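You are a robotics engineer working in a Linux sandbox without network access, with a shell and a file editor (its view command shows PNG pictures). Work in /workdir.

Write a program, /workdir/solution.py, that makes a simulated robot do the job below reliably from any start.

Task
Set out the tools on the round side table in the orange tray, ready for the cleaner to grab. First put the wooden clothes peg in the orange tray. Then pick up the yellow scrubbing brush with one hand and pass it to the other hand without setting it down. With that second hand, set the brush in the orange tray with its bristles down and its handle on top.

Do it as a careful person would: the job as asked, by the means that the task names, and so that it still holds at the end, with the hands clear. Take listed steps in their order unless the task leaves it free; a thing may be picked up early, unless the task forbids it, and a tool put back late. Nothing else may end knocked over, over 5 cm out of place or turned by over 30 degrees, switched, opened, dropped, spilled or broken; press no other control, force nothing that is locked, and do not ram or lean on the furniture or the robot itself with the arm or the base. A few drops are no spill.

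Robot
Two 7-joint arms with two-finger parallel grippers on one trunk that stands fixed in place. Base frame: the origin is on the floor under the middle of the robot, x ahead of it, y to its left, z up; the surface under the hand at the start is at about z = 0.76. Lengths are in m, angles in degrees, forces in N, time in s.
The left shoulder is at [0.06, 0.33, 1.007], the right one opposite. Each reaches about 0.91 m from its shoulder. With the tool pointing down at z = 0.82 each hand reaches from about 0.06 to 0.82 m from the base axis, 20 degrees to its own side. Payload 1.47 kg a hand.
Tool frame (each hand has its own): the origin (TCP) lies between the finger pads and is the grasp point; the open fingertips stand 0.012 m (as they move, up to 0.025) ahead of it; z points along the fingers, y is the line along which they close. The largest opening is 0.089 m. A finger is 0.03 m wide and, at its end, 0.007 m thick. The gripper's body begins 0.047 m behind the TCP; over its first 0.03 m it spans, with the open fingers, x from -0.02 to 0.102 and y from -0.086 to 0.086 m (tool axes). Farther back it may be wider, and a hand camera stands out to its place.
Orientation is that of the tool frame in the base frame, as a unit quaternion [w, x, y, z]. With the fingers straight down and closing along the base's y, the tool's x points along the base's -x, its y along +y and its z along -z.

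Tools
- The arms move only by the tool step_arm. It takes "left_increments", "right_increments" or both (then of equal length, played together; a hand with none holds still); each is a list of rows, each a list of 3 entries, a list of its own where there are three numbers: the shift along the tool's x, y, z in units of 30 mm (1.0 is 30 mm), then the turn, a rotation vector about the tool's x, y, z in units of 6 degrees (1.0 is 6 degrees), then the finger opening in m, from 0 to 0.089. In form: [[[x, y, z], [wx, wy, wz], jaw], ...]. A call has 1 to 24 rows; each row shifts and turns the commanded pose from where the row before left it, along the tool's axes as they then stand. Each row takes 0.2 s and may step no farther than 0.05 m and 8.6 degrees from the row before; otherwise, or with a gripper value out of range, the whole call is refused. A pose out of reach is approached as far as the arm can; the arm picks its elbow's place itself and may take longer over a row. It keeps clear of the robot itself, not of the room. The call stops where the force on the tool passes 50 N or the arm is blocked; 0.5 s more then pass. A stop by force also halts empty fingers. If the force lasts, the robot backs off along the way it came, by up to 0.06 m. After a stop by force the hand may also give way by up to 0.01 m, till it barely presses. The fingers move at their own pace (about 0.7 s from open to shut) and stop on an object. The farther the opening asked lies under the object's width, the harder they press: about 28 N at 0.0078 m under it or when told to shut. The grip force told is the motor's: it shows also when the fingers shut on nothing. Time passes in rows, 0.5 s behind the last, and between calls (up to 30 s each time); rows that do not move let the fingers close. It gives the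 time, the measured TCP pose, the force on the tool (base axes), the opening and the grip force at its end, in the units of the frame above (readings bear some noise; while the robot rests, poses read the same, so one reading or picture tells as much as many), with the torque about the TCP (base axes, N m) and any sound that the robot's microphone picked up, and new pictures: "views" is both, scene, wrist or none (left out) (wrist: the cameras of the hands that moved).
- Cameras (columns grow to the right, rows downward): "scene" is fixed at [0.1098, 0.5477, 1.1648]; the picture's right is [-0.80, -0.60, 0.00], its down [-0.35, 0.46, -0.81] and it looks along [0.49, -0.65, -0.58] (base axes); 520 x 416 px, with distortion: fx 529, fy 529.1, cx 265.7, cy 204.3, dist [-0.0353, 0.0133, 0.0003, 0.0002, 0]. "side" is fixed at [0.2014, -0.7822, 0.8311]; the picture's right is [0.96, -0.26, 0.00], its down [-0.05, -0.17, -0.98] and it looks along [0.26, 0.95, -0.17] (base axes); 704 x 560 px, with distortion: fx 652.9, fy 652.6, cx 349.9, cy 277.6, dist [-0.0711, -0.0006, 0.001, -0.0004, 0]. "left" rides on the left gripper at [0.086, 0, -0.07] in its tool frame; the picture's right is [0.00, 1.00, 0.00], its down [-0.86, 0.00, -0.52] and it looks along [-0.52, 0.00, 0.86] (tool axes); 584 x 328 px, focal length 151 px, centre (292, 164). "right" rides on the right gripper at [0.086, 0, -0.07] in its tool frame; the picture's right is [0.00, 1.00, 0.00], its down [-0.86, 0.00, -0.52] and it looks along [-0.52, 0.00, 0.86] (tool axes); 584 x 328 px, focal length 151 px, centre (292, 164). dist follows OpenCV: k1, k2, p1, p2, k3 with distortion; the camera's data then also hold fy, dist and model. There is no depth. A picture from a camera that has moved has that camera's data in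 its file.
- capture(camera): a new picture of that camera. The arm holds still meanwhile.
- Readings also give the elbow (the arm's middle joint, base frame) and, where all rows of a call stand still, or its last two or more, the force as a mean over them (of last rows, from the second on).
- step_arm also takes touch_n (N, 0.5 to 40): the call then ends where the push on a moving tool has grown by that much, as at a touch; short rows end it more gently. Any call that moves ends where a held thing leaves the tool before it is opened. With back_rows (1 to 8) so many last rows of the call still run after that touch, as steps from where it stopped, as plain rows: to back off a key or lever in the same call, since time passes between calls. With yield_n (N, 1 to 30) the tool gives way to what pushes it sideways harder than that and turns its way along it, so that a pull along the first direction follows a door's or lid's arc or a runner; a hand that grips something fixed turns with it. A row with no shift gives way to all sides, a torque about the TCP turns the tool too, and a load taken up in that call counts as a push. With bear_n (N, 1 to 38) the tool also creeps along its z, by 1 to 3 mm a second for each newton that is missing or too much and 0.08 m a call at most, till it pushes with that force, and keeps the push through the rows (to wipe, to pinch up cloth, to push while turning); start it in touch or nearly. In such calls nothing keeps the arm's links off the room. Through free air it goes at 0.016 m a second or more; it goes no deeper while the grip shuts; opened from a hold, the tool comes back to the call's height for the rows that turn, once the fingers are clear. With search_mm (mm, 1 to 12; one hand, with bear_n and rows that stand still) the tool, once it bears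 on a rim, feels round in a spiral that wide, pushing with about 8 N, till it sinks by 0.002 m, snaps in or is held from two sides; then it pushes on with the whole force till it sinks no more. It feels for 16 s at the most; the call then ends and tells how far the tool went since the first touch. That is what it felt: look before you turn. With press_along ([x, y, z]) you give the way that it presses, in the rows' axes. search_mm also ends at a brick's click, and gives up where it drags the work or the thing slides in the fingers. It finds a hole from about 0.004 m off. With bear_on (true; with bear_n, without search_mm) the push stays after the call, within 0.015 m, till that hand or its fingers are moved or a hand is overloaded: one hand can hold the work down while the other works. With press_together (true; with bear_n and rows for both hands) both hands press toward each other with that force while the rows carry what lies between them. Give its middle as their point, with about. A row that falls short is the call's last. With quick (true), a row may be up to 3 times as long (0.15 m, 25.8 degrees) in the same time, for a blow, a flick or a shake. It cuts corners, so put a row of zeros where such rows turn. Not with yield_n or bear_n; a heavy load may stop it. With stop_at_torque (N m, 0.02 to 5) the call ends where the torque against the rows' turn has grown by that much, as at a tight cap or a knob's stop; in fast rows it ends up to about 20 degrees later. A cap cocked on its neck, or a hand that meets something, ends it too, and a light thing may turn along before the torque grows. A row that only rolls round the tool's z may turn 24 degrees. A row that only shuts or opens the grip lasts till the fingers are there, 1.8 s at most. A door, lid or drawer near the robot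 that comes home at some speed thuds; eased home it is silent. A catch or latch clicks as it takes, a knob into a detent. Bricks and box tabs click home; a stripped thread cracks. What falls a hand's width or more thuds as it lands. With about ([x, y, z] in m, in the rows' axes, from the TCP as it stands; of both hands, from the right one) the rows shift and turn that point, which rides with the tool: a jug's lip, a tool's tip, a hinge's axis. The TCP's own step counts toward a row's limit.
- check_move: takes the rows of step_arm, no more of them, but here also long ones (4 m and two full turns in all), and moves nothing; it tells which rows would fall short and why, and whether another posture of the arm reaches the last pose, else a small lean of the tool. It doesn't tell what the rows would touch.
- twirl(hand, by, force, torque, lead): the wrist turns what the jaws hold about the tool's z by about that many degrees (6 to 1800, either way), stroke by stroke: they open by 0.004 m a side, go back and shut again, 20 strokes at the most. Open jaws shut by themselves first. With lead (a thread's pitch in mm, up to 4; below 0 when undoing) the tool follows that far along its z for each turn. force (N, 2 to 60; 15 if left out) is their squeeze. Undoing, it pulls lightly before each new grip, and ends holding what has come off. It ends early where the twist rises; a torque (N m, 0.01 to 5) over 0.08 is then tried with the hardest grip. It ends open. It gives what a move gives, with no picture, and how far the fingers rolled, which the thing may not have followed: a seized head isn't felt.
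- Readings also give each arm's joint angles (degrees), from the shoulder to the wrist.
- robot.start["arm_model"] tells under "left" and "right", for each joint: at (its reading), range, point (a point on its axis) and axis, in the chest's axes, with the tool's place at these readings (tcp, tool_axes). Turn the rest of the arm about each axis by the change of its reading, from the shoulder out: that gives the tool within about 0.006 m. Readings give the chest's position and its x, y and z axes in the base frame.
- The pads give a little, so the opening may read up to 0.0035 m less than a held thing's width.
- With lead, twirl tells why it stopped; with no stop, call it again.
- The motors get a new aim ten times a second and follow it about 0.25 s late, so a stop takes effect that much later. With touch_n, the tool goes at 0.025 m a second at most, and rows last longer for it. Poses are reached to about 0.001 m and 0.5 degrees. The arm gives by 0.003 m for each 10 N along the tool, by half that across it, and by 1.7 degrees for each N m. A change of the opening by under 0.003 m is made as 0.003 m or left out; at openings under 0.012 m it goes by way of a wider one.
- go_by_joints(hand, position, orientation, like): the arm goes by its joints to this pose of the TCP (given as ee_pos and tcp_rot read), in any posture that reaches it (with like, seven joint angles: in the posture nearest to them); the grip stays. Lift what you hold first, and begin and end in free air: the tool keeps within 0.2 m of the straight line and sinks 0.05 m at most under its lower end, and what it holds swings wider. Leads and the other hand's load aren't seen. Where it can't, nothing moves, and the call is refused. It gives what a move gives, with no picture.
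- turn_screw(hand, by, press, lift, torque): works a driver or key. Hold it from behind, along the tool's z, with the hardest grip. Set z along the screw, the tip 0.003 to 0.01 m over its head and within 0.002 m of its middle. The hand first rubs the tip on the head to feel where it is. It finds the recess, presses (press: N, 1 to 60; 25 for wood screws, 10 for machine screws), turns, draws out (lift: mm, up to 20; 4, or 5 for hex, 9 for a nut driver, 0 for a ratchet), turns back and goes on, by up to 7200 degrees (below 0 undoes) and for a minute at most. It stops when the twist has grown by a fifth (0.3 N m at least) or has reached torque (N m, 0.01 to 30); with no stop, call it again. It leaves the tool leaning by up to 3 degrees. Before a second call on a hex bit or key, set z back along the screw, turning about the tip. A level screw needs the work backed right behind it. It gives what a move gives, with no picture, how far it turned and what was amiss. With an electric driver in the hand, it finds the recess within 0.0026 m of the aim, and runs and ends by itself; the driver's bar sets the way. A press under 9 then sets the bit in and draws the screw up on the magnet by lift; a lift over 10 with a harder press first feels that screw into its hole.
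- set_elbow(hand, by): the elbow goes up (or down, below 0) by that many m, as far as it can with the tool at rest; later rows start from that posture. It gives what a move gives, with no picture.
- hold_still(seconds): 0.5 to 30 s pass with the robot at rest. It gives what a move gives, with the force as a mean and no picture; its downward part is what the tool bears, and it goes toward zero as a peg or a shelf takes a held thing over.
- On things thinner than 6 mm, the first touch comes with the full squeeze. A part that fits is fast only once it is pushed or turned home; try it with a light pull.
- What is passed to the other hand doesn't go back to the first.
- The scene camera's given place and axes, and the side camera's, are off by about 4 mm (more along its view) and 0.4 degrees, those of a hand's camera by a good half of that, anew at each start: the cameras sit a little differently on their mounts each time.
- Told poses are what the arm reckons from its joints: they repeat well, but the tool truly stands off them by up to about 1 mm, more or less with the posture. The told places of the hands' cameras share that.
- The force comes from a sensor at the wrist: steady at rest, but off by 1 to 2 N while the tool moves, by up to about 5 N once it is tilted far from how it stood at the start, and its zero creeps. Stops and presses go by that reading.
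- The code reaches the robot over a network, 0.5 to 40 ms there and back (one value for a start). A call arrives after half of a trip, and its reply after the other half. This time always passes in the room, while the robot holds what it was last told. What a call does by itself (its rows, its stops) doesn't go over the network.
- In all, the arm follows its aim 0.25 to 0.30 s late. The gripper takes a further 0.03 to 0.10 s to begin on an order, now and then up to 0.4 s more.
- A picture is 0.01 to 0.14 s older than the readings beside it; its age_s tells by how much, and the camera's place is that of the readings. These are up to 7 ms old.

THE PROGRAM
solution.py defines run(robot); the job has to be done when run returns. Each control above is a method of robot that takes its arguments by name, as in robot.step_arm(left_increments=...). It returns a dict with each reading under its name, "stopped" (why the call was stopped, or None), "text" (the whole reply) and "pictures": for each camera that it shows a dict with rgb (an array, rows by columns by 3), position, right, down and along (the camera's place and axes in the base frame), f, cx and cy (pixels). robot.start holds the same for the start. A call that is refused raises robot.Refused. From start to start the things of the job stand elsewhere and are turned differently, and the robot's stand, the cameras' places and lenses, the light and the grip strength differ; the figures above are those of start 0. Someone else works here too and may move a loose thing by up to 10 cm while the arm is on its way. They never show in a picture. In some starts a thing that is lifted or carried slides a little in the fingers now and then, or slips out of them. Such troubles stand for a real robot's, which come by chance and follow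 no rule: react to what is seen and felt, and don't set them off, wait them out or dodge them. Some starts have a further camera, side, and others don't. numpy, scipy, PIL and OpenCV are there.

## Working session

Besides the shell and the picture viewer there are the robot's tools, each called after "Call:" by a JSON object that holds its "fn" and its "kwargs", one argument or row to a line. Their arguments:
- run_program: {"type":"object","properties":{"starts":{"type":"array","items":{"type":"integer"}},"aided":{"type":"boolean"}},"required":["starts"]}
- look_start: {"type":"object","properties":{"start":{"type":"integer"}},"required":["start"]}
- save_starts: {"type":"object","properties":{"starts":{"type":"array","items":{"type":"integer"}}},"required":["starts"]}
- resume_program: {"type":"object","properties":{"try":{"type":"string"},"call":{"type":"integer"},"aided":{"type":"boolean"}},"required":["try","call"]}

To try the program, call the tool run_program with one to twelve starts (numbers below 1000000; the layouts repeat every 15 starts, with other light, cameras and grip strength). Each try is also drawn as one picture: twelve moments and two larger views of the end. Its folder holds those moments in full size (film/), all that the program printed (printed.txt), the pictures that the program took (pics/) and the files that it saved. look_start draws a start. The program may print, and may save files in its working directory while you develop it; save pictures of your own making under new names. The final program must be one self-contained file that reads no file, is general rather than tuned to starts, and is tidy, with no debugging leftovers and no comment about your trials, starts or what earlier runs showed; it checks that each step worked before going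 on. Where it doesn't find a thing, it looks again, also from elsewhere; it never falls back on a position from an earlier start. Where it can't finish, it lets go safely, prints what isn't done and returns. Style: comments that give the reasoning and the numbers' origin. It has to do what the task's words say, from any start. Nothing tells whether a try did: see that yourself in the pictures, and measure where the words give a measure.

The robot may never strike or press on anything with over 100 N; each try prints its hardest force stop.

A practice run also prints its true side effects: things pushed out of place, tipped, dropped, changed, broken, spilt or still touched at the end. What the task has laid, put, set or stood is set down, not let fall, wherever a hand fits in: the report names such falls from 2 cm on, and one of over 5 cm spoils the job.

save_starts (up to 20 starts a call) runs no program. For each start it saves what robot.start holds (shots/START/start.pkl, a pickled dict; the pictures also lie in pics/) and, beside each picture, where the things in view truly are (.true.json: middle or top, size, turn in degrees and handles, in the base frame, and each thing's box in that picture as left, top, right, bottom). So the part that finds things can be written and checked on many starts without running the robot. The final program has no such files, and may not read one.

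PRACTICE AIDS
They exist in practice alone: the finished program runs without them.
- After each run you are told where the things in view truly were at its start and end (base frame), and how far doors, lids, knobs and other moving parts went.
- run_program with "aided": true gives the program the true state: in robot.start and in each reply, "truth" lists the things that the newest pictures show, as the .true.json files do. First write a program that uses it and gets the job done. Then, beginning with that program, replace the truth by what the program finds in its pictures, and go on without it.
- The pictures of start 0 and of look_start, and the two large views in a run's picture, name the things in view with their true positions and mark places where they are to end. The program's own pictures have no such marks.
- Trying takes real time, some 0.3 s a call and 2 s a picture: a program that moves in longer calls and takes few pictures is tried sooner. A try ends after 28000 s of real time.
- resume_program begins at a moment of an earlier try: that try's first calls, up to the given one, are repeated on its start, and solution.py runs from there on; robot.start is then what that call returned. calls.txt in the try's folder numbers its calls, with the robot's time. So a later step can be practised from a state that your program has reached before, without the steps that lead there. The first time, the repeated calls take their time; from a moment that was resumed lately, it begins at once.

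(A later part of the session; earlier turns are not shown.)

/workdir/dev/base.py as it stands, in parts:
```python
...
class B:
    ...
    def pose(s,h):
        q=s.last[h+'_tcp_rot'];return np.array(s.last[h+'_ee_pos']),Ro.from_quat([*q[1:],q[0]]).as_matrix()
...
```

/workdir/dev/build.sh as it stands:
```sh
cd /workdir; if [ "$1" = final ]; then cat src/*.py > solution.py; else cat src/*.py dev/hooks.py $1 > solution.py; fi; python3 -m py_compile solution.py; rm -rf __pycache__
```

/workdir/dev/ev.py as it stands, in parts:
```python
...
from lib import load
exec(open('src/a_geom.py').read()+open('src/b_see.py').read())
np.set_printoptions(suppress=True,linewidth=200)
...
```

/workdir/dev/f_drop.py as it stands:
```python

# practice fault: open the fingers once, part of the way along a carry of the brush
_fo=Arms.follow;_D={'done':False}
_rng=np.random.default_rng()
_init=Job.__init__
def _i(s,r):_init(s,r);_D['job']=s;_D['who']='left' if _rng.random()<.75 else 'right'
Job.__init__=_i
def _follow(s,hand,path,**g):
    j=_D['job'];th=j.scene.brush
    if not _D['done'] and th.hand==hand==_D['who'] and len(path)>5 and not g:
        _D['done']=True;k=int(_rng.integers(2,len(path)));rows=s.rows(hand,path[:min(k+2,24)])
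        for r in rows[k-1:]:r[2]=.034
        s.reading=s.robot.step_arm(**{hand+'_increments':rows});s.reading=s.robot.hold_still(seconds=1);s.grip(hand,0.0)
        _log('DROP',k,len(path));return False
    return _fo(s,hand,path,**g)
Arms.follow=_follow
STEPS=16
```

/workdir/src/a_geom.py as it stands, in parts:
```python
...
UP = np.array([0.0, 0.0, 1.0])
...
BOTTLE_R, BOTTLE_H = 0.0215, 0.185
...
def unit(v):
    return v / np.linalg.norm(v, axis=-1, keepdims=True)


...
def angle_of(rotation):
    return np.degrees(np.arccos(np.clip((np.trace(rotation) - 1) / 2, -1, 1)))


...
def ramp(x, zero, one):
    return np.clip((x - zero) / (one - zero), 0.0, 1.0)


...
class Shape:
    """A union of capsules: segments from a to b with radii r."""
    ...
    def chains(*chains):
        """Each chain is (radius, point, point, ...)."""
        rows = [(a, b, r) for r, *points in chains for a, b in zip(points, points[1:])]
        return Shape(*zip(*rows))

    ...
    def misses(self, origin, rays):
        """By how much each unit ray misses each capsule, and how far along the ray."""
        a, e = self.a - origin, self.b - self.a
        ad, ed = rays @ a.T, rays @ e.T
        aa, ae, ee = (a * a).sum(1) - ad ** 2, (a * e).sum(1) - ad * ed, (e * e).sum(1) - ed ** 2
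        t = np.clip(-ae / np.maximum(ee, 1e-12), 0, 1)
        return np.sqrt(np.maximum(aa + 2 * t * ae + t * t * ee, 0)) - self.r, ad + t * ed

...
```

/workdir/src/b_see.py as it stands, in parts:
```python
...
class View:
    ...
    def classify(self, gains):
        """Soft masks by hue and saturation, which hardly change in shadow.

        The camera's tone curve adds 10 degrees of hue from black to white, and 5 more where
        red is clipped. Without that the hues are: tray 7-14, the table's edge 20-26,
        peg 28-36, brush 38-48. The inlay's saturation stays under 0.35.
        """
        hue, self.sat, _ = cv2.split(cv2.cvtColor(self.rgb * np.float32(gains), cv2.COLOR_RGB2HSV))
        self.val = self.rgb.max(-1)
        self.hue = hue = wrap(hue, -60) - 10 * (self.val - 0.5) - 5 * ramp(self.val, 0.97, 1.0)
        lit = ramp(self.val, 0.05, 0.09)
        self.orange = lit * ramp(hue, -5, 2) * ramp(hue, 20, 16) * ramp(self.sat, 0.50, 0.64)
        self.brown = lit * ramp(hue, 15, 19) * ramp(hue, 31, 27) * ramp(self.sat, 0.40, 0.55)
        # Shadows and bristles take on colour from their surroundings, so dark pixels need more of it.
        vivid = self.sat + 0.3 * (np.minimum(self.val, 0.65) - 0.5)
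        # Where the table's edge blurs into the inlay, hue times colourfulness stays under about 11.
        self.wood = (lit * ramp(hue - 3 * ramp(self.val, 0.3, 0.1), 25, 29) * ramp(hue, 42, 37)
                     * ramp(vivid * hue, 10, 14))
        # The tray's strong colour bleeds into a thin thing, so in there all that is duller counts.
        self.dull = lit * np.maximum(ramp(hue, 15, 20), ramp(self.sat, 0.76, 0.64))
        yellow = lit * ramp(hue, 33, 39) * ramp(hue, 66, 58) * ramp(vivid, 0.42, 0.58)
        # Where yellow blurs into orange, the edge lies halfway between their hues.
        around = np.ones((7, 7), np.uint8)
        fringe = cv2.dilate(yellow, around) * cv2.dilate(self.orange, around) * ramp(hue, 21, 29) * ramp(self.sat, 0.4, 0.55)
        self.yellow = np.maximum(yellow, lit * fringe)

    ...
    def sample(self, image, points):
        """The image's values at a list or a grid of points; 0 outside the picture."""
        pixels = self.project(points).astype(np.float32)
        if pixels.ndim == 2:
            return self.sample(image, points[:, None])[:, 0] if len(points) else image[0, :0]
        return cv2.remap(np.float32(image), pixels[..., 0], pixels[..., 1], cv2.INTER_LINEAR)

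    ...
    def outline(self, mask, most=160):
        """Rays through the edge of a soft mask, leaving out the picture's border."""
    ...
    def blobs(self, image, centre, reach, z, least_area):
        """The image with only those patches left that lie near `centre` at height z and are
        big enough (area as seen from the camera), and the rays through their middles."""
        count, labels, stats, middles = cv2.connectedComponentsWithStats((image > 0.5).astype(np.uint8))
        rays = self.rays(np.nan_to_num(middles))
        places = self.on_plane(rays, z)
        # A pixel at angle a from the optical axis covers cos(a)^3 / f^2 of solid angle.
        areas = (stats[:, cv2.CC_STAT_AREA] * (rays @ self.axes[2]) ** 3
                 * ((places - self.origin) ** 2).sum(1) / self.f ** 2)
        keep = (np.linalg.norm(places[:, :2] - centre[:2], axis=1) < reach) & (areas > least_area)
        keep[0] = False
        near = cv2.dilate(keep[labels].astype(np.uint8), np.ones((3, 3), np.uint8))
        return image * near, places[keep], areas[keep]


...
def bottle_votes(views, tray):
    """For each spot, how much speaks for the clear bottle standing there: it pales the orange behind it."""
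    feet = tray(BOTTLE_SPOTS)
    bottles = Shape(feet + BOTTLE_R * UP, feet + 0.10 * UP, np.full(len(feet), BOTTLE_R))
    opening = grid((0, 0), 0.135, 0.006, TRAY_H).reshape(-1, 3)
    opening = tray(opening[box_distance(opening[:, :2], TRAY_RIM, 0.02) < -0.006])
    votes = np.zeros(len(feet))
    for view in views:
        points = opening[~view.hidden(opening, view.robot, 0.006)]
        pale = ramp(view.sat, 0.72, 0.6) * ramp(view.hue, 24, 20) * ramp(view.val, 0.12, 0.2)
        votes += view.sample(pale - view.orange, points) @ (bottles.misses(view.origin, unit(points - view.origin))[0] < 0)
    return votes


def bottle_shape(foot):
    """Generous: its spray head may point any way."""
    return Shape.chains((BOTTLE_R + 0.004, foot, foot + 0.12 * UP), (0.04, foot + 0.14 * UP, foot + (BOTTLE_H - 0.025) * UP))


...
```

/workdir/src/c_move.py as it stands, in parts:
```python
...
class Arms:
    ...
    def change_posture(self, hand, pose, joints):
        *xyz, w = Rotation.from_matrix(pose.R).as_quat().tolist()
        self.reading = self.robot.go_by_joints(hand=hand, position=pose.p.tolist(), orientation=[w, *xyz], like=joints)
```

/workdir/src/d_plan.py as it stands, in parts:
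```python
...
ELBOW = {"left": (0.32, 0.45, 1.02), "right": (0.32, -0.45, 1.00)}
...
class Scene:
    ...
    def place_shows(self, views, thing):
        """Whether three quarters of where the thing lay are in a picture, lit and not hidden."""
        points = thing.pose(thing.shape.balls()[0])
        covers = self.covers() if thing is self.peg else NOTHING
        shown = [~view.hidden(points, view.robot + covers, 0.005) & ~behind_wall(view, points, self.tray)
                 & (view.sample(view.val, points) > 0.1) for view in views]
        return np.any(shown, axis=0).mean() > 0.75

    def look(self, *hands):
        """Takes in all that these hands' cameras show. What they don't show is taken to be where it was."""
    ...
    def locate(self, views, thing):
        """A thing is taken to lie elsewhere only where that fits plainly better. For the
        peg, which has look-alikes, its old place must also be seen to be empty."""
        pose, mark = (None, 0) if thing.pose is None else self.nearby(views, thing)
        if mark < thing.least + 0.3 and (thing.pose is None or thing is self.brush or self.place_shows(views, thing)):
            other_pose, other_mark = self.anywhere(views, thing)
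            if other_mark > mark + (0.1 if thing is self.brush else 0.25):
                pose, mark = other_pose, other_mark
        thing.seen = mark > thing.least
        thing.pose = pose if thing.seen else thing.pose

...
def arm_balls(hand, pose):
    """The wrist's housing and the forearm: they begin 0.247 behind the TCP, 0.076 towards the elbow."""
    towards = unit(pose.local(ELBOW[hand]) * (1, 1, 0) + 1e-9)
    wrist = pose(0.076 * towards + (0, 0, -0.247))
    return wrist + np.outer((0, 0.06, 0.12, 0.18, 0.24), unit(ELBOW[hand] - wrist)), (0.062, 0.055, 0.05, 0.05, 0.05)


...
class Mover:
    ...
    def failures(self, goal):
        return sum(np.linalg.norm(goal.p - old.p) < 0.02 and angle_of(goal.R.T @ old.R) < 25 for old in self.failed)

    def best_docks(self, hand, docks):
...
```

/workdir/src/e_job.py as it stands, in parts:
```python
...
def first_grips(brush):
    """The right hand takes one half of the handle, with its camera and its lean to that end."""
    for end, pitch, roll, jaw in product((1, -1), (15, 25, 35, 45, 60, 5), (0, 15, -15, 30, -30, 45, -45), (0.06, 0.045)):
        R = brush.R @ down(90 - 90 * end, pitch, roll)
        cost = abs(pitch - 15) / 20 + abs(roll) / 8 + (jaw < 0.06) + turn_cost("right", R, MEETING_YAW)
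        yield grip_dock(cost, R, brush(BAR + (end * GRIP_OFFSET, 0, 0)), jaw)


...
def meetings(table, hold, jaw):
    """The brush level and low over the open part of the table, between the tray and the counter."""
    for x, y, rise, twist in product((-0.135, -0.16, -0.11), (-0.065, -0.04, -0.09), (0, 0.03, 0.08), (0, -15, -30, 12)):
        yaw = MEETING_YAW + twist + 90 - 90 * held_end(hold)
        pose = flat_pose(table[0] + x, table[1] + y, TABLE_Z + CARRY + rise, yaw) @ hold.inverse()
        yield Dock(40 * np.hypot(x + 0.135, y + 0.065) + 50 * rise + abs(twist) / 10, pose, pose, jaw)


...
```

Call:
{"fn": "run_program", "kwargs": {
  "starts": [155,156,157,159,160,162],
  "aided": true
}}

```text
start 155: the program ran to its end; ended at 138 s after 121 calls; force stops 0; side effects: none; picture: runs/022_start155/film.png
truly, at the start (base frame, m): clothes peg middle [0.466, -0.023, 0.526], turned -44.0 degrees; orange tray top [0.566, 0.127, 0.524], turned -57.0 degrees; scrubbing brush middle [0.368, -0.063, 0.563], turned -53.0 degrees; spray head middle [0.671, 0.083, 0.621], turned 62.0 degrees; clear spray bottle trigger middle [0.662, 0.068, 0.675], turned to -0.0 degrees (shut 0.0, open 20.0); spray bottle middle [0.675, 0.091, 0.596], turned 62.0 degrees; plastic tray middle [0.566, 0.127, 0.543], turned -57.0 degrees; round side table middle [0.578, -0.004, 0.261], turned -45.0 degrees
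truly, at the end (base frame, m): clothes peg middle [0.577, 0.193, 0.529], turned -72.0 degrees; orange tray top [0.566, 0.127, 0.524], turned -57.0 degrees; scrubbing brush middle [0.543, 0.113, 0.566], turned 123.0 degrees; spray head middle [0.671, 0.083, 0.621], turned 62.0 degrees; clear spray bottle trigger middle [0.662, 0.068, 0.675], turned to -0.0 degrees (shut 0.0, open 20.0); plastic tray middle [0.566, 0.127, 0.543], turned -57.0 degrees; spray bottle middle [0.675, 0.091, 0.596], turned 62.0 degrees
truly, parts that move: clear spray bottle trigger turns from 0 (shut) to 20 (open) degrees: -0 at the start, -0 to -0 on the way, -0 at the end; floor bin lid turns from 0 (shut) to 98 (open) degrees: -0 at the start, -0 to -0 on the way, -0 at the end
Setback: the left hand stopped on its way.
Setback: the peg slipped out.
Done.

start 156: the program ran to its end; ended at 161 s after 128 calls; force stops 0; side effects: none; picture: runs/022_start156/film.png
truly, at the start (base frame, m): clothes peg middle [0.499, -0.087, 0.526], turned -53.0 degrees; orange tray top [0.565, 0.128, 0.524], turned -57.0 degrees; scrubbing brush middle [0.359, -0.029, 0.563], turned 136.0 degrees; clear spray bottle trigger middle [0.661, 0.069, 0.675], turned to -0.0 degrees (shut 0.0, open 20.0); spray head middle [0.67, 0.084, 0.621], turned 62.0 degrees; plastic tray middle [0.565, 0.128, 0.543], turned -57.0 degrees; spray bottle middle [0.674, 0.092, 0.596], turned 62.0 degrees; round side table middle [0.578, -0.003, 0.261], turned -45.0 degrees
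truly, at the end (base frame, m): clothes peg middle [0.577, 0.188, 0.529], turned -87.0 degrees; orange tray top [0.565, 0.128, 0.524], turned -57.0 degrees; scrubbing brush middle [0.543, 0.117, 0.566], turned -56.0 degrees; spray head middle [0.67, 0.084, 0.621], turned 62.0 degrees; clear spray bottle trigger middle [0.661, 0.069, 0.675], turned to -0.0 degrees (shut 0.0, open 20.0); plastic tray middle [0.565, 0.128, 0.543], turned -57.0 degrees; spray bottle middle [0.674, 0.092, 0.596], turned 62.0 degrees
truly, parts that move: clear spray bottle trigger turns from 0 (shut) to 20 (open) degrees: -0 at the start, -0 to -0 on the way, -0 at the end; floor bin lid turns from 0 (shut) to 98 (open) degrees: -0 at the start, -0 to -0 on the way, -0 at the end
Setback: the left hand stopped on its way.
Setback: the peg slipped out.
Done.

start 157: the program ran to its end; ended at 154 s after 126 calls; force stops 0; side effects: none; picture: runs/022_start157/film.png
truly, at the start (base frame, m): clothes peg middle [0.435, -0.026, 0.526], turned -128.0 degrees; orange tray top [0.635, 0.129, 0.524], turned -57.0 degrees; scrubbing brush middle [0.557, -0.115, 0.563], turned 126.0 degrees; clear spray bottle trigger middle [0.731, 0.069, 0.675], turned to -0.0 degrees (shut 0.0, open 20.0); plastic tray middle [0.635, 0.129, 0.543], turned -57.0 degrees; spray head middle [0.74, 0.085, 0.621], turned 62.0 degrees; round side table middle [0.648, -0.003, 0.261], turned -45.0 degrees
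truly, at the end (base frame, m): clothes peg middle [0.645, 0.183, 0.529], turned -87.0 degrees; orange tray top [0.635, 0.129, 0.524], turned -57.0 degrees; scrubbing brush middle [0.613, 0.121, 0.566], turned -56.0 degrees; spray head middle [0.74, 0.085, 0.621], turned 62.0 degrees; plastic tray middle [0.635, 0.129, 0.543], turned -57.0 degrees; clear spray bottle trigger middle [0.732, 0.07, 0.675], turned to -0.0 degrees (shut 0.0, open 20.0); spray bottle middle [0.744, 0.093, 0.596], turned 62.0 degrees
truly, parts that move: clear spray bottle trigger turns from 0 (shut) to 20 (open) degrees: -0 at the start, -0 to -0 on the way, -0 at the end; floor bin lid turns from 0 (shut) to 98 (open) degrees: -0 at the start, -0 to -0 on the way, -0 at the end
Setback: the left hand stopped on its way.
Setback: the peg slipped out.
Done.

start 159: the program ran to its end; ended at 166 s after 157 calls; force stops 0; side effects: none; picture: runs/022_start159/film.png
truly, at the start (base frame, m): clothes peg middle [0.421, -0.013, 0.526], turned 139.0 degrees; orange tray top [0.59, 0.103, 0.524], turned -57.0 degrees; scrubbing brush middle [0.51, -0.13, 0.563], turned -27.0 degrees; spray head middle [0.695, 0.06, 0.621], turned 62.0 degrees; clear spray bottle trigger middle [0.686, 0.044, 0.675], turned to -0.0 degrees (shut 0.0, open 20.0); plastic tray middle [0.59, 0.103, 0.543], turned -57.0 degrees; spray bottle middle [0.699, 0.067, 0.596], turned 62.0 degrees; round side table middle [0.602, -0.028, 0.261], turned -45.0 degrees
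truly, at the end (base frame, m): clothes peg middle [0.589, 0.186, 0.529], turned 153.0 degrees; orange tray top [0.59, 0.103, 0.524], turned -57.0 degrees; scrubbing brush middle [0.568, 0.094, 0.566], turned 124.0 degrees; spray head middle [0.695, 0.06, 0.621], turned 62.0 degrees; clear spray bottle trigger middle [0.686, 0.044, 0.675], turned to -0.0 degrees (shut 0.0, open 20.0); plastic tray middle [0.59, 0.103, 0.543], turned -57.0 degrees; spray bottle middle [0.699, 0.067, 0.596], turned 62.0 degrees
truly, parts that move: clear spray bottle trigger turns from 0 (shut) to 20 (open) degrees: -0 at the start, -0 to -0 on the way, -0 at the end; floor bin lid turns from 0 (shut) to 98 (open) degrees: -0 at the start, -0 to -0 on the way, -0 at the end
Setback: the peg has moved.
Setback: the left hand stopped on its way.
Setback: the peg slipped out.
Setback: the right hand stopped on its way.
Setback: the brush slipped out.
Done.

start 160: the program ran to its end; ended at 142 s after 124 calls; force stops 0; side effects: clothes peg d4 was dropped, not set down; clothes peg was let fall 6 cm into its place; picture: runs/022_start160/film.png
truly, at the start (base frame, m): clothes peg middle [0.394, -0.046, 0.526], turned -169.0 degrees; orange tray top [0.594, 0.099, 0.524], turned -57.0 degrees; scrubbing brush middle [0.488, -0.123, 0.563], turned 173.0 degrees; clear spray bottle trigger middle [0.69, 0.04, 0.675], turned to -0.0 degrees (shut 0.0, open 20.0); plastic tray middle [0.594, 0.099, 0.543], turned -57.0 degrees; spray head middle [0.699, 0.055, 0.621], turned 62.0 degrees; round side table middle [0.607, -0.032, 0.261], turned -45.0 degrees; spray bottle middle [0.703, 0.063, 0.596], turned 62.0 degrees
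truly, at the end (base frame, m): clothes peg middle [0.622, 0.136, 0.529], turned 139.0 degrees; orange tray top [0.594, 0.099, 0.524], turned -57.0 degrees; scrubbing brush middle [0.568, 0.09, 0.566], turned -57.0 degrees; spray head middle [0.699, 0.055, 0.621], turned 62.0 degrees; clear spray bottle trigger middle [0.69, 0.04, 0.675], turned to -0.0 degrees (shut 0.0, open 20.0); plastic tray middle [0.594, 0.099, 0.543], turned -57.0 degrees; spray bottle middle [0.703, 0.063, 0.596], turned 62.0 degrees
truly, parts that move: clear spray bottle trigger turns from 0 (shut) to 20 (open) degrees: -0 at the start, -0 to -0 on the way, -0 at the end; floor bin lid turns from 0 (shut) to 98 (open) degrees: -0 at the start, -0 to -0 on the way, -0 at the end
Setback: the left hand stopped on its way.
Setback: the peg slipped out.
Done.

start 162: the program ran to its end; ended at 164 s after 129 calls; force stops 0; side effects: clothes peg was let fall 5 cm into its place; picture: runs/022_start162/film.png
truly, at the start (base frame, m): clothes peg middle [0.382, 0.019, 0.526], turned 103.0 degrees; orange tray top [0.588, 0.176, 0.524], turned -57.0 degrees; scrubbing brush middle [0.479, -0.107, 0.563], turned 65.0 degrees; spray head middle [0.693, 0.132, 0.621], turned 62.0 degrees; plastic tray middle [0.588, 0.176, 0.543], turned -57.0 degrees; clear spray bottle trigger middle [0.685, 0.116, 0.675], turned to -0.0 degrees (shut 0.0, open 20.0); spray bottle middle [0.697, 0.139, 0.596], turned 62.0 degrees; round side table middle [0.601, 0.044, 0.261], turned -45.0 degrees
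truly, at the end (base frame, m): clothes peg middle [0.59, 0.257, 0.53], turned 94.0 degrees; orange tray top [0.588, 0.176, 0.524], turned -57.0 degrees; scrubbing brush middle [0.566, 0.164, 0.566], turned -58.0 degrees; spray head middle [0.693, 0.132, 0.621], turned 62.0 degrees; clear spray bottle trigger middle [0.685, 0.116, 0.675], turned to -0.0 degrees (shut 0.0, open 20.0); plastic tray middle [0.588, 0.176, 0.543], turned -57.0 degrees; spray bottle middle [0.697, 0.139, 0.596], turned 62.0 degrees
truly, parts that move: clear spray bottle trigger turns from 0 (shut) to 20 (open) degrees: -0 at the start, -0 to -0 on the way, -0 at the end; floor bin lid turns from 0 (shut) to 98 (open) degrees: -0 at the start, -0 to -0 on the way, -0 at the end
Setback: the left hand stopped on its way.
Setback: the peg slipped out.
Done.
```

```bash
cd /workdir && for s in 160 162; do echo == $s; grep -A16 DROP runs/022_start$s/log.txt | cut -c1-150; done; echo == 159; grep -B14 -A3 "right hand stopped" runs/022_start159/log.txt | cut -c1-210
```

```text
== 160
  39.0 DROP 13 14
  39.0 SETBACK the left hand stopped on its way
  39.0 SETBACK the left hand stopped on its way
  39.0 pick left peg
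  42.0   #31 l 11 [463, -32, 722] y180 l0 w 0.0 F [0, 0, 0] [-3, 52, 50, 107, -54, 49, -104] e 1.16 
  42.0   dock l c0.0 [464, -32, 721] y180 l0 jaw 0.0 room 115 cpu0.2
  43.3   #32 l 1 [464, -32, 721] y180 l0 w 88.8 F [0, 0, 0] [-3, 52, 50, 107, -54, 49, -104] e 1.16 
  43.3   view 6
  43.3     find_tray lr err[-5, -2, -22] y1 t0/0
  43.3     refit_brush lr err[-2, 0, 0] y1 t0/0 m0.88
  43.3     find_brush lr err[-1, 0, 0] y1 t0/0 m0.86
  43.3     find_peg lr err[-14, 3, 0] y-1 t0/0 s0.68
  47.1   #36 l 9 [569, 136, 641] y153 l0 w 88.8 F [0, 0, 0] [-20, 63, 45, 102, -63, 45, -149] e 1.11 
  47.1   dock l c0.2 [568, 136, 552] y153 l0 jaw 0.04 room 12 cpu0.2
  47.1   view 7
  47.1     refit_brush l err[-4, 4, 0] y1 t0/0 m0.97
  47.1     find_peg l err[-6, 3, 0] y0 t0/0 s0.88
== 162
  41.6 DROP 14 14
  41.6 SETBACK the left hand stopped on its way
  41.6 SETBACK the left hand stopped on its way
  41.6 pick left peg
  45.4   #31 l 15 [459, 40, 720] y180 l0 w 0.0 F [0, 0, 0] [-17, 49, 55, 118, -60, 46, -104] e 1.18 
  45.4   dock l c0.0 [460, 40, 721] y180 l0 jaw 0.0 room 131 cpu0.2
  47.0   #32 l 1 [459, 40, 720] y180 l0 w 88.9 F [0, 0, 0] [-17, 49, 55, 118, -60, 46, -105] e 1.18 
  47.0   view 6
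  47.0     find_tray lr err[-3, -1, -22] y0 t0/0
  47.0     refit_brush lr err[-3, -2, 0] y1 t0/0 m0.90
  47.0     find_peg lr err[-1, 2, -1] y-2 t0/90 s0.92
  51.6   #36 l 14 [568, 225, 640] y269 l0 w 88.9 F [0, 0, 0] [-22, 54, 33, 109, -52, 34, -45] e 1.15 
  51.6   dock l c0.5 [568, 225, 552] y269 l0 jaw 0.04 room 12 cpu0.2
  51.6   view 7
  51.6     refit_brush l None m0.00
  51.6     find_peg l err[2, -1, -1] y-0 t0/90 s0.95
  52.7   #39 l 1 [571, 222, 643] y271 l0 w 88.9 F [0, 0, 0] [-22, 53, 33, 109, -52, 34, -44] e 1.15 
== 159
  89.0   view 18
  89.0     refit_brush r err[-5, -4, 0] y0 t0/0 m1.00
  91.4   #88 r 9 [475, -119, 596] y152 l15 w 59.5 F [0, 0, 0] [9, 50, 16, 118, -86, 23, -51] e 1.16 
  91.4   view 19
  91.4     refit_brush r err[-4, -4, 0] y0 t0/0 m1.00
  92.6   #90 r 1 [475, -119, 596] y153 l15 w 25.6 F [0, 0, 0] [9, 50, 16, 118, -86, 23, -52] e 1.16 
  93.3   #91 r 1 [474, -120, 608] y153 l15 w 25.6 F [0, 0, -1] [8, 48, 17, 120, -84, 23, -53] e 1.17 
  93.3 pass_brush
  93.3   view 20
  93.3     find_tray lr err[-3, 1, -22] y-0 t0/0
  93.3     find_held_brush lr err[0, -3, -3] y1 t2/0 m0.84 was err[-1, 1, -1] y1 t0/0
  93.3     find_peg lr err[-12, 7, 0] y-1 t0/0 s0.54
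  93.3     find_peg lr err[-11, 6, 0] y-0 t0/0 s0.54
  96.1   #95 r 18 [470, -119, 675] y166 l13 w 0.0 F [0, 0, 0] [0, 36, 24, 128, -73, 22, -77] e 1.21 stopped in row 6 (right hand): the held thing left the tool; the commanded pose is now the measured one
  96.1 SETBACK the right hand stopped on its way
  96.1 pick right brush
  98.8   #97 r 10 [503, 102, 741] y150 l0 w 0.0 F [0, 0, 0] [15, 54, 38, 87, -39, 53, -84] e 1.15 
  98.8   dock r c0.0 [504, 102, 741] y150 l0 jaw 0.0 room 64 cpu0.1
```

View /workdir/runs/022_start160/film.png

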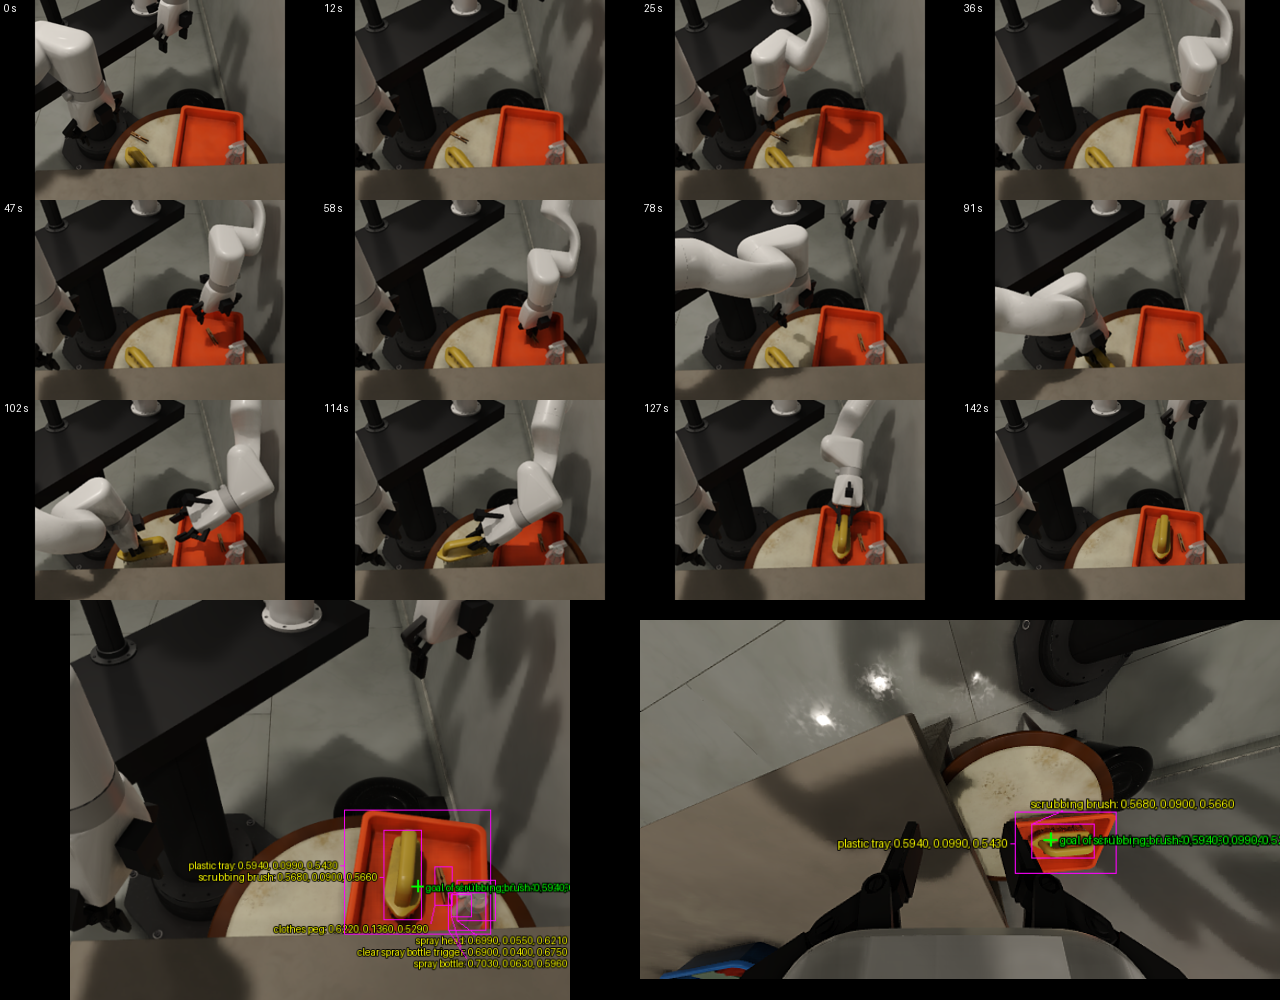

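```bash
cd /workdir && sh dev/build.sh dev/f_drop.py
```

```text
(no output)
```

Call:
{"fn": "run_program", "kwargs": {
  "starts": [163,164,165,166,168,169],
  "aided": true
}}

```text
start 163: the program ran to its end; ended at 142 s after 122 calls; force stops 0; side effects: none; picture: runs/023_start163/film.png
truly, at the start (base frame, m): clothes peg middle [0.515, -0.011, 0.526], turned 144.0 degrees; orange tray top [0.631, 0.133, 0.524], turned -57.0 degrees; scrubbing brush middle [0.515, -0.119, 0.563], turned -45.0 degrees; clear spray bottle trigger middle [0.727, 0.073, 0.675], turned to -0.0 degrees (shut 0.0, open 20.0); spray head middle [0.736, 0.089, 0.621], turned 62.0 degrees; round side table middle [0.643, 0.001, 0.261], turned -45.0 degrees; spray bottle middle [0.74, 0.097, 0.596], turned 62.0 degrees; plastic tray middle [0.631, 0.133, 0.543], turned -57.0 degrees
truly, at the end (base frame, m): clothes peg middle [0.653, 0.198, 0.529], turned 153.0 degrees; orange tray top [0.631, 0.133, 0.524], turned -57.0 degrees; scrubbing brush middle [0.604, 0.124, 0.566], turned 122.0 degrees; spray head middle [0.736, 0.089, 0.621], turned 62.0 degrees; plastic tray middle [0.631, 0.133, 0.543], turned -57.0 degrees; clear spray bottle trigger middle [0.727, 0.073, 0.675], turned to -0.0 degrees (shut 0.0, open 20.0); spray bottle middle [0.74, 0.097, 0.596], turned 62.0 degrees
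truly, parts that move: clear spray bottle trigger turns from 0 (shut) to 20 (open) degrees: -0 at the start, -0 to -0 on the way, -0 at the end; floor bin lid turns from 0 (shut) to 98 (open) degrees: -0 at the start, -0 to -0 on the way, -0 at the end
Setback: the left hand stopped on its way.
Setback: the brush slipped out.
Done.

start 164: the program ran to its end; ended at 208 s after 173 calls; force stops 0; side effects: none; picture: runs/023_start164/film.png
truly, at the start (base frame, m): clothes peg middle [0.47, -0.068, 0.526], turned -159.0 degrees; orange tray top [0.629, 0.135, 0.524], turned -57.0 degrees; scrubbing brush middle [0.551, -0.137, 0.563], turned -113.0 degrees; plastic tray middle [0.629, 0.135, 0.543], turned -57.0 degrees; clear spray bottle trigger middle [0.726, 0.075, 0.675], turned to -0.0 degrees (shut 0.0, open 20.0); spray head middle [0.734, 0.091, 0.621], turned 62.0 degrees
truly, at the end (base frame, m): clothes peg middle [0.654, 0.204, 0.529], turned 154.0 degrees; orange tray top [0.63, 0.135, 0.524], turned -57.0 degrees; scrubbing brush middle [0.606, 0.122, 0.566], turned 138.0 degrees; spray head middle [0.734, 0.091, 0.621], turned 62.0 degrees; plastic tray middle [0.63, 0.135, 0.543], turned -57.0 degrees; clear spray bottle trigger middle [0.726, 0.075, 0.675], turned to -0.0 degrees (shut 0.0, open 20.0); spray bottle middle [0.738, 0.098, 0.596], turned 62.0 degrees
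truly, parts that move: clear spray bottle trigger turns from 0 (shut) to 20 (open) degrees: -0 at the start, -0 to -0 on the way, -0 at the end; floor bin lid turns from 0 (shut) to 98 (open) degrees: -0 at the start, -0 to -0 on the way, -0 at the end
Setback: the peg has moved.
Setback: the left hand stopped on its way.
Setback: the brush slipped out.
Done.

start 165: the program ran to its end; ended at 148 s after 140 calls; force stops 0; side effects: none; picture: runs/023_start165/film.png
truly, at the start (base frame, m): clothes peg middle [0.372, -0.044, 0.526], turned -107.0 degrees; orange tray top [0.59, 0.103, 0.524], turned -57.0 degrees; scrubbing brush middle [0.519, -0.139, 0.563], turned 158.0 degrees; spray head middle [0.695, 0.059, 0.621], turned 62.0 degrees; clear spray bottle trigger middle [0.686, 0.044, 0.675], turned to -0.0 degrees (shut 0.0, open 20.0); plastic tray middle [0.59, 0.103, 0.543], turned -57.0 degrees; spray bottle middle [0.699, 0.067, 0.596], turned 62.0 degrees; round side table middle [0.602, -0.028, 0.261], turned -45.0 degrees
truly, at the end (base frame, m): clothes peg middle [0.606, 0.165, 0.529], turned -87.0 degrees; orange tray top [0.59, 0.103, 0.524], turned -57.0 degrees; scrubbing brush middle [0.565, 0.089, 0.566], turned -57.0 degrees; spray head middle [0.695, 0.059, 0.621], turned 62.0 degrees; clear spray bottle trigger middle [0.686, 0.044, 0.675], turned to -0.0 degrees (shut 0.0, open 20.0); plastic tray middle [0.59, 0.103, 0.543], turned -57.0 degrees; spray bottle middle [0.699, 0.067, 0.596], turned 62.0 degrees
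truly, parts that move: clear spray bottle trigger turns from 0 (shut) to 20 (open) degrees: -0 at the start, -0 to -0 on the way, -0 at the end; floor bin lid turns from 0 (shut) to 98 (open) degrees: -0 at the start, -0 to -0 on the way, -0 at the end
Setback: the right hand stopped on its way.
Setback: the brush slipped out.
Setback: the left hand stopped on its way.
Setback: the brush slipped out.
Done.

start 166: the program ran to its end; ended at 158 s after 149 calls; force stops 0; side effects: none; picture: runs/023_start166/film.png
truly, at the start (base frame, m): clothes peg middle [0.424, 0.013, 0.526], turned 140.0 degrees; orange tray top [0.658, 0.176, 0.524], turned -57.0 degrees; scrubbing brush middle [0.546, -0.105, 0.563], turned -87.0 degrees; clear spray bottle trigger middle [0.755, 0.117, 0.675], turned to -0.0 degrees (shut 0.0, open 20.0); spray head middle [0.763, 0.133, 0.621], turned 62.0 degrees; round side table middle [0.671, 0.045, 0.261], turned -45.0 degrees; spray bottle middle [0.767, 0.14, 0.596], turned 62.0 degrees; plastic tray middle [0.658, 0.176, 0.543], turned -57.0 degrees
truly, at the end (base frame, m): clothes peg middle [0.668, 0.238, 0.529], turned 153.0 degrees; orange tray top [0.658, 0.176, 0.524], turned -57.0 degrees; scrubbing brush middle [0.634, 0.164, 0.566], turned -41.0 degrees; plastic tray middle [0.658, 0.176, 0.543], turned -57.0 degrees; spray head middle [0.763, 0.132, 0.621], turned 62.0 degrees; clear spray bottle trigger middle [0.755, 0.117, 0.675], turned to -0.0 degrees (shut 0.0, open 20.0); spray bottle middle [0.767, 0.14, 0.596], turned 62.0 degrees
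truly, parts that move: clear spray bottle trigger turns from 0 (shut) to 20 (open) degrees: -0 at the start, -0 to -0 on the way, -0 at the end; floor bin lid turns from 0 (shut) to 98 (open) degrees: -0 at the start, -0 to -0 on the way, -0 at the end
Setback: the left hand stopped on its way.
Setback: the brush slipped out.
Setback: the left hand stopped on its way.
Setback: the brush slipped out.
Done.

start 168: the program ran to its end; ended at 179 s after 155 calls; force stops 0; side effects: none; picture: runs/023_start168/film.png
truly, at the start (base frame, m): clothes peg middle [0.429, 0.042, 0.526], turned -94.0 degrees; orange tray top [0.589, 0.175, 0.524], turned -57.0 degrees; scrubbing brush middle [0.481, -0.064, 0.563], turned 42.0 degrees; clear spray bottle trigger middle [0.685, 0.115, 0.675], turned to -0.0 degrees (shut 0.0, open 20.0); spray head middle [0.694, 0.131, 0.621], turned 62.0 degrees; round side table middle [0.602, 0.043, 0.261], turned -45.0 degrees; plastic tray middle [0.589, 0.175, 0.543], turned -57.0 degrees; spray bottle middle [0.698, 0.139, 0.596], turned 62.0 degrees
truly, at the end (base frame, m): clothes peg middle [0.599, 0.24, 0.529], turned -85.0 degrees; orange tray top [0.589, 0.175, 0.524], turned -57.0 degrees; scrubbing brush middle [0.569, 0.162, 0.566], turned 139.0 degrees; spray head middle [0.694, 0.131, 0.621], turned 62.0 degrees; clear spray bottle trigger middle [0.686, 0.116, 0.675], turned to -0.0 degrees (shut 0.0, open 20.0); plastic tray middle [0.589, 0.175, 0.543], turned -57.0 degrees; spray bottle middle [0.698, 0.139, 0.596], turned 62.0 degrees
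truly, parts that move: clear spray bottle trigger turns from 0 (shut) to 20 (open) degrees: -0 at the start, -0 to -0 on the way, -0 at the end; floor bin lid turns from 0 (shut) to 98 (open) degrees: -0 at the start, -0 to -0 on the way, -0 at the end
Setback: the left hand stopped on its way.
Setback: the brush slipped out.
Done.

start 169: the program ran to its end; ended at 152 s after 130 calls; force stops 0; side effects: none; picture: runs/023_start169/film.png
truly, at the start (base frame, m): clothes peg middle [0.441, -0.02, 0.526], turned -134.0 degrees; orange tray top [0.597, 0.096, 0.524], turned -57.0 degrees; scrubbing brush middle [0.469, -0.137, 0.563], turned 19.0 degrees; clear spray bottle trigger middle [0.694, 0.036, 0.675], turned to -0.0 degrees (shut 0.0, open 20.0); spray head middle [0.702, 0.052, 0.621], turned 62.0 degrees; plastic tray middle [0.597, 0.096, 0.543], turned -57.0 degrees; spray bottle middle [0.706, 0.059, 0.596], turned 62.0 degrees; round side table middle [0.61, -0.036, 0.261], turned -45.0 degrees
truly, at the end (base frame, m): clothes peg middle [0.611, 0.157, 0.529], turned -117.0 degrees; orange tray top [0.597, 0.096, 0.524], turned -57.0 degrees; scrubbing brush middle [0.567, 0.074, 0.566], turned 123.0 degrees; spray head middle [0.702, 0.052, 0.621], turned 62.0 degrees; plastic tray middle [0.597, 0.096, 0.543], turned -57.0 degrees; clear spray bottle trigger middle [0.694, 0.036, 0.675], turned to -0.0 degrees (shut 0.0, open 20.0); spray bottle middle [0.706, 0.059, 0.596], turned 62.0 degrees
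truly, parts that move: clear spray bottle trigger turns from 0 (shut) to 20 (open) degrees: -0 at the start, -0 to -0 on the way, -0 at the end; floor bin lid turns from 0 (shut) to 98 (open) degrees: -0 at the start, -0 to -0 on the way, -0 at the end
Setback: the brush has moved.
Setback: the left hand stopped on its way.
Setback: the brush slipped out.
Done.
```

```bash
cd /workdir && for s in 165 166; do echo == $s; grep -E "DROP|left the tool|pick |put_in|pass_b|find_brush" runs/023_start$s/log.txt | sed -E 's/ +/ /g; s/F \[.*e [0-9.]+//' | cut -c1-110 | uniq | tail -14; done; grep -l "left the tool" runs/*/log.txt | wc -l;  grep -H "left the tool" runs/*/log.txt | sed -E 's/ +/ /g; s/F \[.*e [0-9.]+//; s/log.txt//' | cut -c6-110
```

```text
== 165
 6.0 find_brush lr err[-1, -4, 0] y-1 t0/0 m0.91
 6.0 pick left peg
 23.9 put_in_tray peg
 40.9 pick right brush
 58.4 pass_brush
 61.3 #58 r 18 [460, -93, 653] y166 l14 w 0.0  stopped in row 6 (right hand): the held thing left the tool; th
 61.3 pick right brush
 64.3 find_brush lr err[-1, -2, 0] y-0 t0/0 m0.83
 76.4 pass_brush
 98.3 put_in_tray brush
 105.8 DROP 3 20
 105.8 pick left brush
 111.5 find_brush lr err[-2, -5, 0] y1 t0/0 m0.89
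 125.1 put_in_tray brush
== 166
 12.3 find_brush lr err[-3, -7, 0] y-1 t0/0 m0.93
 12.3 pick left peg
 28.2 put_in_tray peg
 44.3 pick right brush
 64.2 pass_brush
 89.1 put_in_tray brush
 96.6 DROP 2 20
 96.6 pick left brush
 102.0 find_brush lr err[-1, -3, 0] y1 t0/0 m0.93
 115.2 put_in_tray brush
 117.7 #113 l 21 [521, 16, 658] y236 l0 w 0.0  stopped in row 6 (left hand): the held thing left the tool; the
 117.7 pick left brush
 122.6 find_brush lr err[-2, -4, 0] y1 t0/0 m0.95
 136.1 put_in_tray brush
8
014_start122/: 58.1 #57 r 19 [486, -91, 650] y151 l12 w 0.0  stopped in row 5 (right hand): the held thin
015_start137/: 85.3 #80 r 6 [482, -90, 645] y224 l16 w 0.0  stopped in row 4 (right hand): the held thing
017_start141/: 108.4 #95 r 19 [401, -56, 616] y199 l16 w 0.0  stopped in row 4 (right hand): the held thi
017_start143/: 150.6 #222 l 9 [466, -19, 631] y308 l59 w 0.0  stopped in row 6 (left hand): the held thin
019_start145/: 208.4 #182 l 19 [439, 24, 638] y209 l9 w 0.0  stopped in row 6 (left hand): the held thing
022_start159/: 96.1 #95 r 18 [470, -119, 675] y166 l13 w 0.0  stopped in row 6 (right hand): the held thi
023_start165/: 61.3 #58 r 18 [460, -93, 653] y166 l14 w 0.0  stopped in row 6 (right hand): the held thin
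023_start166/: 117.7 #113 l 21 [521, 16, 658] y236 l0 w 0.0  stopped in row 6 (left hand): the held thing
```

```bash
cd /workdir && sh dev/build.sh final && (python3 -m pyflakes solution.py 2>&1 | head); awk 'length>115 {print FILENAME":"FNR": "length}' src/*.py; python3 - <<'EOF'
import ast,re,collections
s=open('/workdir/solution.py').read()
t=ast.parse(s)
names=[]
for n in ast.walk(t):
    if isinstance(n,(ast.FunctionDef,ast.ClassDef)):names.append(n.name)
    if isinstance(n,(ast.Import,ast.ImportFrom)):names+=[a.asname or a.name for a in n.names]
for n in t.body:
    if isinstance(n,ast.Assign):
        for x in ast.walk(n.targets[0]):
            if isinstance(x,ast.Name):names.append(x.id)
for n in sorted(set(names)):
    if len(re.findall(r'\b'+n+r'\b',s))<2:print('unused',n)
for f in ast.walk(t):
    if isinstance(f,ast.FunctionDef):
        st={x.id for x in ast.walk(f) if isinstance(x,ast.Name) and isinstance(x.ctx,ast.Store)}|{a.arg for a in f.args.args}
        ld={x.id for x in ast.walk(f) if isinstance(x,ast.Name) and isinstance(x.ctx,ast.Load)}
        u=st-ld-{'_','self'}
        if u:print(f.name,u)
EOF
grep -nEi "\b(start [0-9]|trial|tries|tried|earlier|run showed|practice|debug|truth|todo)\b" solution.py; head -5 solution.py; wc -l solution.py
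```

```text
python3.13: No module named pyflakes
src/b_see.py:45: 125
src/b_see.py:214: 123
src/b_see.py:220: 125
src/c_move.py:93: 119
src/d_plan.py:122: 118
src/d_plan.py:167: 117
src/d_plan.py:236: 116
src/e_job.py:38: 122
src/e_job.py:51: 121
unused __add__
unused __call__
unused __matmul__
blobs {'count'}
471:    tries = []
478:        # Its two ends are much alike, so the best guess is also tried the other way round.
482:            tries.append((pose, brush_match(edges, pose) - 0.1 * (roll != 0), fine.cost))
483:        pose, match, _ = max(tries, key=lambda t: t[1] - t[2] / 30)
import heapq
from collections import namedtuple
from contextlib import contextmanager, suppress
from itertools import islice, product

1385 solution.py
```

```bash
cd /workdir && python3 - <<'EOF'
def sub(p,a,b):
    s=open(p).read();assert s.count(a)==1,(p,a,s.count(a));open(p,'w').write(s.replace(a,b))
sub('src/a_geom.py','import heapq\n','''"""Sets out a clothes peg and a scrubbing brush in the orange tray.

The left hand puts the peg in the tray. The right hand then takes the brush by one half of its
handle, the left hand takes it over by the other half and stands it in the tray on its bristles.

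Only the hands' cameras are used: they are always there, and they can look under the counter that
overhangs the table. The table, the tray, the bottle in it and both tools are found by colour and
outline. Each grip, place and path is chosen from many by its room to all of these. A thing is
looked at again as the fingers come down on it, each grip is checked by the opening, and each
placing by a look. After a setback the job goes on from how things then stand.
"""
import heapq
''')
p='src/b_see.py'
sub(p,'''        fringe = cv2.dilate(yellow, around) * cv2.dilate(self.orange, around) * ramp(hue, 21, 29) * ramp(self.sat, 0.4, 0.55)
        self.yellow = np.maximum(yellow, lit * fringe)''','''        fringe = cv2.dilate(yellow, around) * cv2.dilate(self.orange, around)
        self.yellow = np.maximum(yellow, lit * fringe * ramp(hue, 21, 29) * ramp(self.sat, 0.4, 0.55))''')
sub(p,'count, labels, stats, middles = cv2','_, labels, stats, middles = cv2')
sub(p,'''        votes += view.sample(pale - view.orange, points) @ (bottles.misses(view.origin, unit(points - view.origin))[0] < 0)
''','''        behind = bottles.misses(view.origin, unit(points - view.origin))[0] < 0
        votes += view.sample(pale - view.orange, points) @ behind
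''')
sub(p,'''    return Shape.chains((BOTTLE_R + 0.004, foot, foot + 0.12 * UP), (0.04, foot + 0.14 * UP, foot + (BOTTLE_H - 0.025) * UP))''',
'''    return Shape.chains((BOTTLE_R + 0.004, foot, foot + 0.12 * UP),
                        (0.04, foot + 0.14 * UP, foot + (BOTTLE_H - 0.025) * UP))''')
sub(p,'''    tries = []''','''    fits = []''')
sub(p,'tries.append((pose','fits.append((pose')
sub(p,'max(tries, key','max(fits, key')
sub('src/c_move.py','''        self.reading = self.robot.go_by_joints(hand=hand, position=pose.p.tolist(), orientation=[w, *xyz], like=joints)''',
'''        self.reading = self.robot.go_by_joints(hand=hand, position=pose.p.tolist(), orientation=[w, *xyz],
                                               like=joints)''')
p='src/d_plan.py'
sub(p,'''        if mark < thing.least + 0.3 and (thing.pose is None or thing is self.brush or self.place_shows(views, thing)):
''','''        doubtful = mark < thing.least + 0.3
        if doubtful and (thing.pose is None or thing is self.brush or self.place_shows(views, thing)):
''')
sub(p,'''    return wrist + np.outer((0, 0.06, 0.12, 0.18, 0.24), unit(ELBOW[hand] - wrist)), (0.062, 0.055, 0.05, 0.05, 0.05)''',
'''    centres = wrist + np.outer((0, 0.06, 0.12, 0.18, 0.24), unit(ELBOW[hand] - wrist))
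    return centres, (0.062, 0.055, 0.05, 0.05, 0.05)''')
sub(p,'''        return sum(np.linalg.norm(goal.p - old.p) < 0.02 and angle_of(goal.R.T @ old.R) < 25 for old in self.failed)''',
'''        return sum(np.linalg.norm(goal.p - old.p) < 0.02 and angle_of(goal.R.T @ old.R) < 25
                   for old in self.failed)''')
p='src/e_job.py'
sub(p,'''    for end, pitch, roll, jaw in product((1, -1), (15, 25, 35, 45, 60, 5), (0, 15, -15, 30, -30, 45, -45), (0.06, 0.045)):''',
'''    for end, pitch, roll, jaw in product((1, -1), (15, 25, 35, 45, 60, 5),
                                         (0, 15, -15, 30, -30, 45, -45), (0.06, 0.045)):''')
sub(p,'''    for x, y, rise, twist in product((-0.135, -0.16, -0.11), (-0.065, -0.04, -0.09), (0, 0.03, 0.08), (0, -15, -30, 12)):''',
'''    for x, y, rise, twist in product((-0.135, -0.16, -0.11), (-0.065, -0.04, -0.09),
                                     (0, 0.03, 0.08), (0, -15, -30, 12)):''')
EOF
sh dev/build.sh final; awk 'length>115' solution.py | wc -l; cp solution.py dev/final_v2.py; grep -n "open(\|pickle\|truth" solution.py; python3 -c "import importlib.util as u;s=u.spec_from_file_location('s','solution.py');m=u.module_from_spec(s);s.loader.exec_module(m);print(m.run)"; rm -rf __pycache__
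```

```text
0
<function run at 0x7fcb12328720>
```

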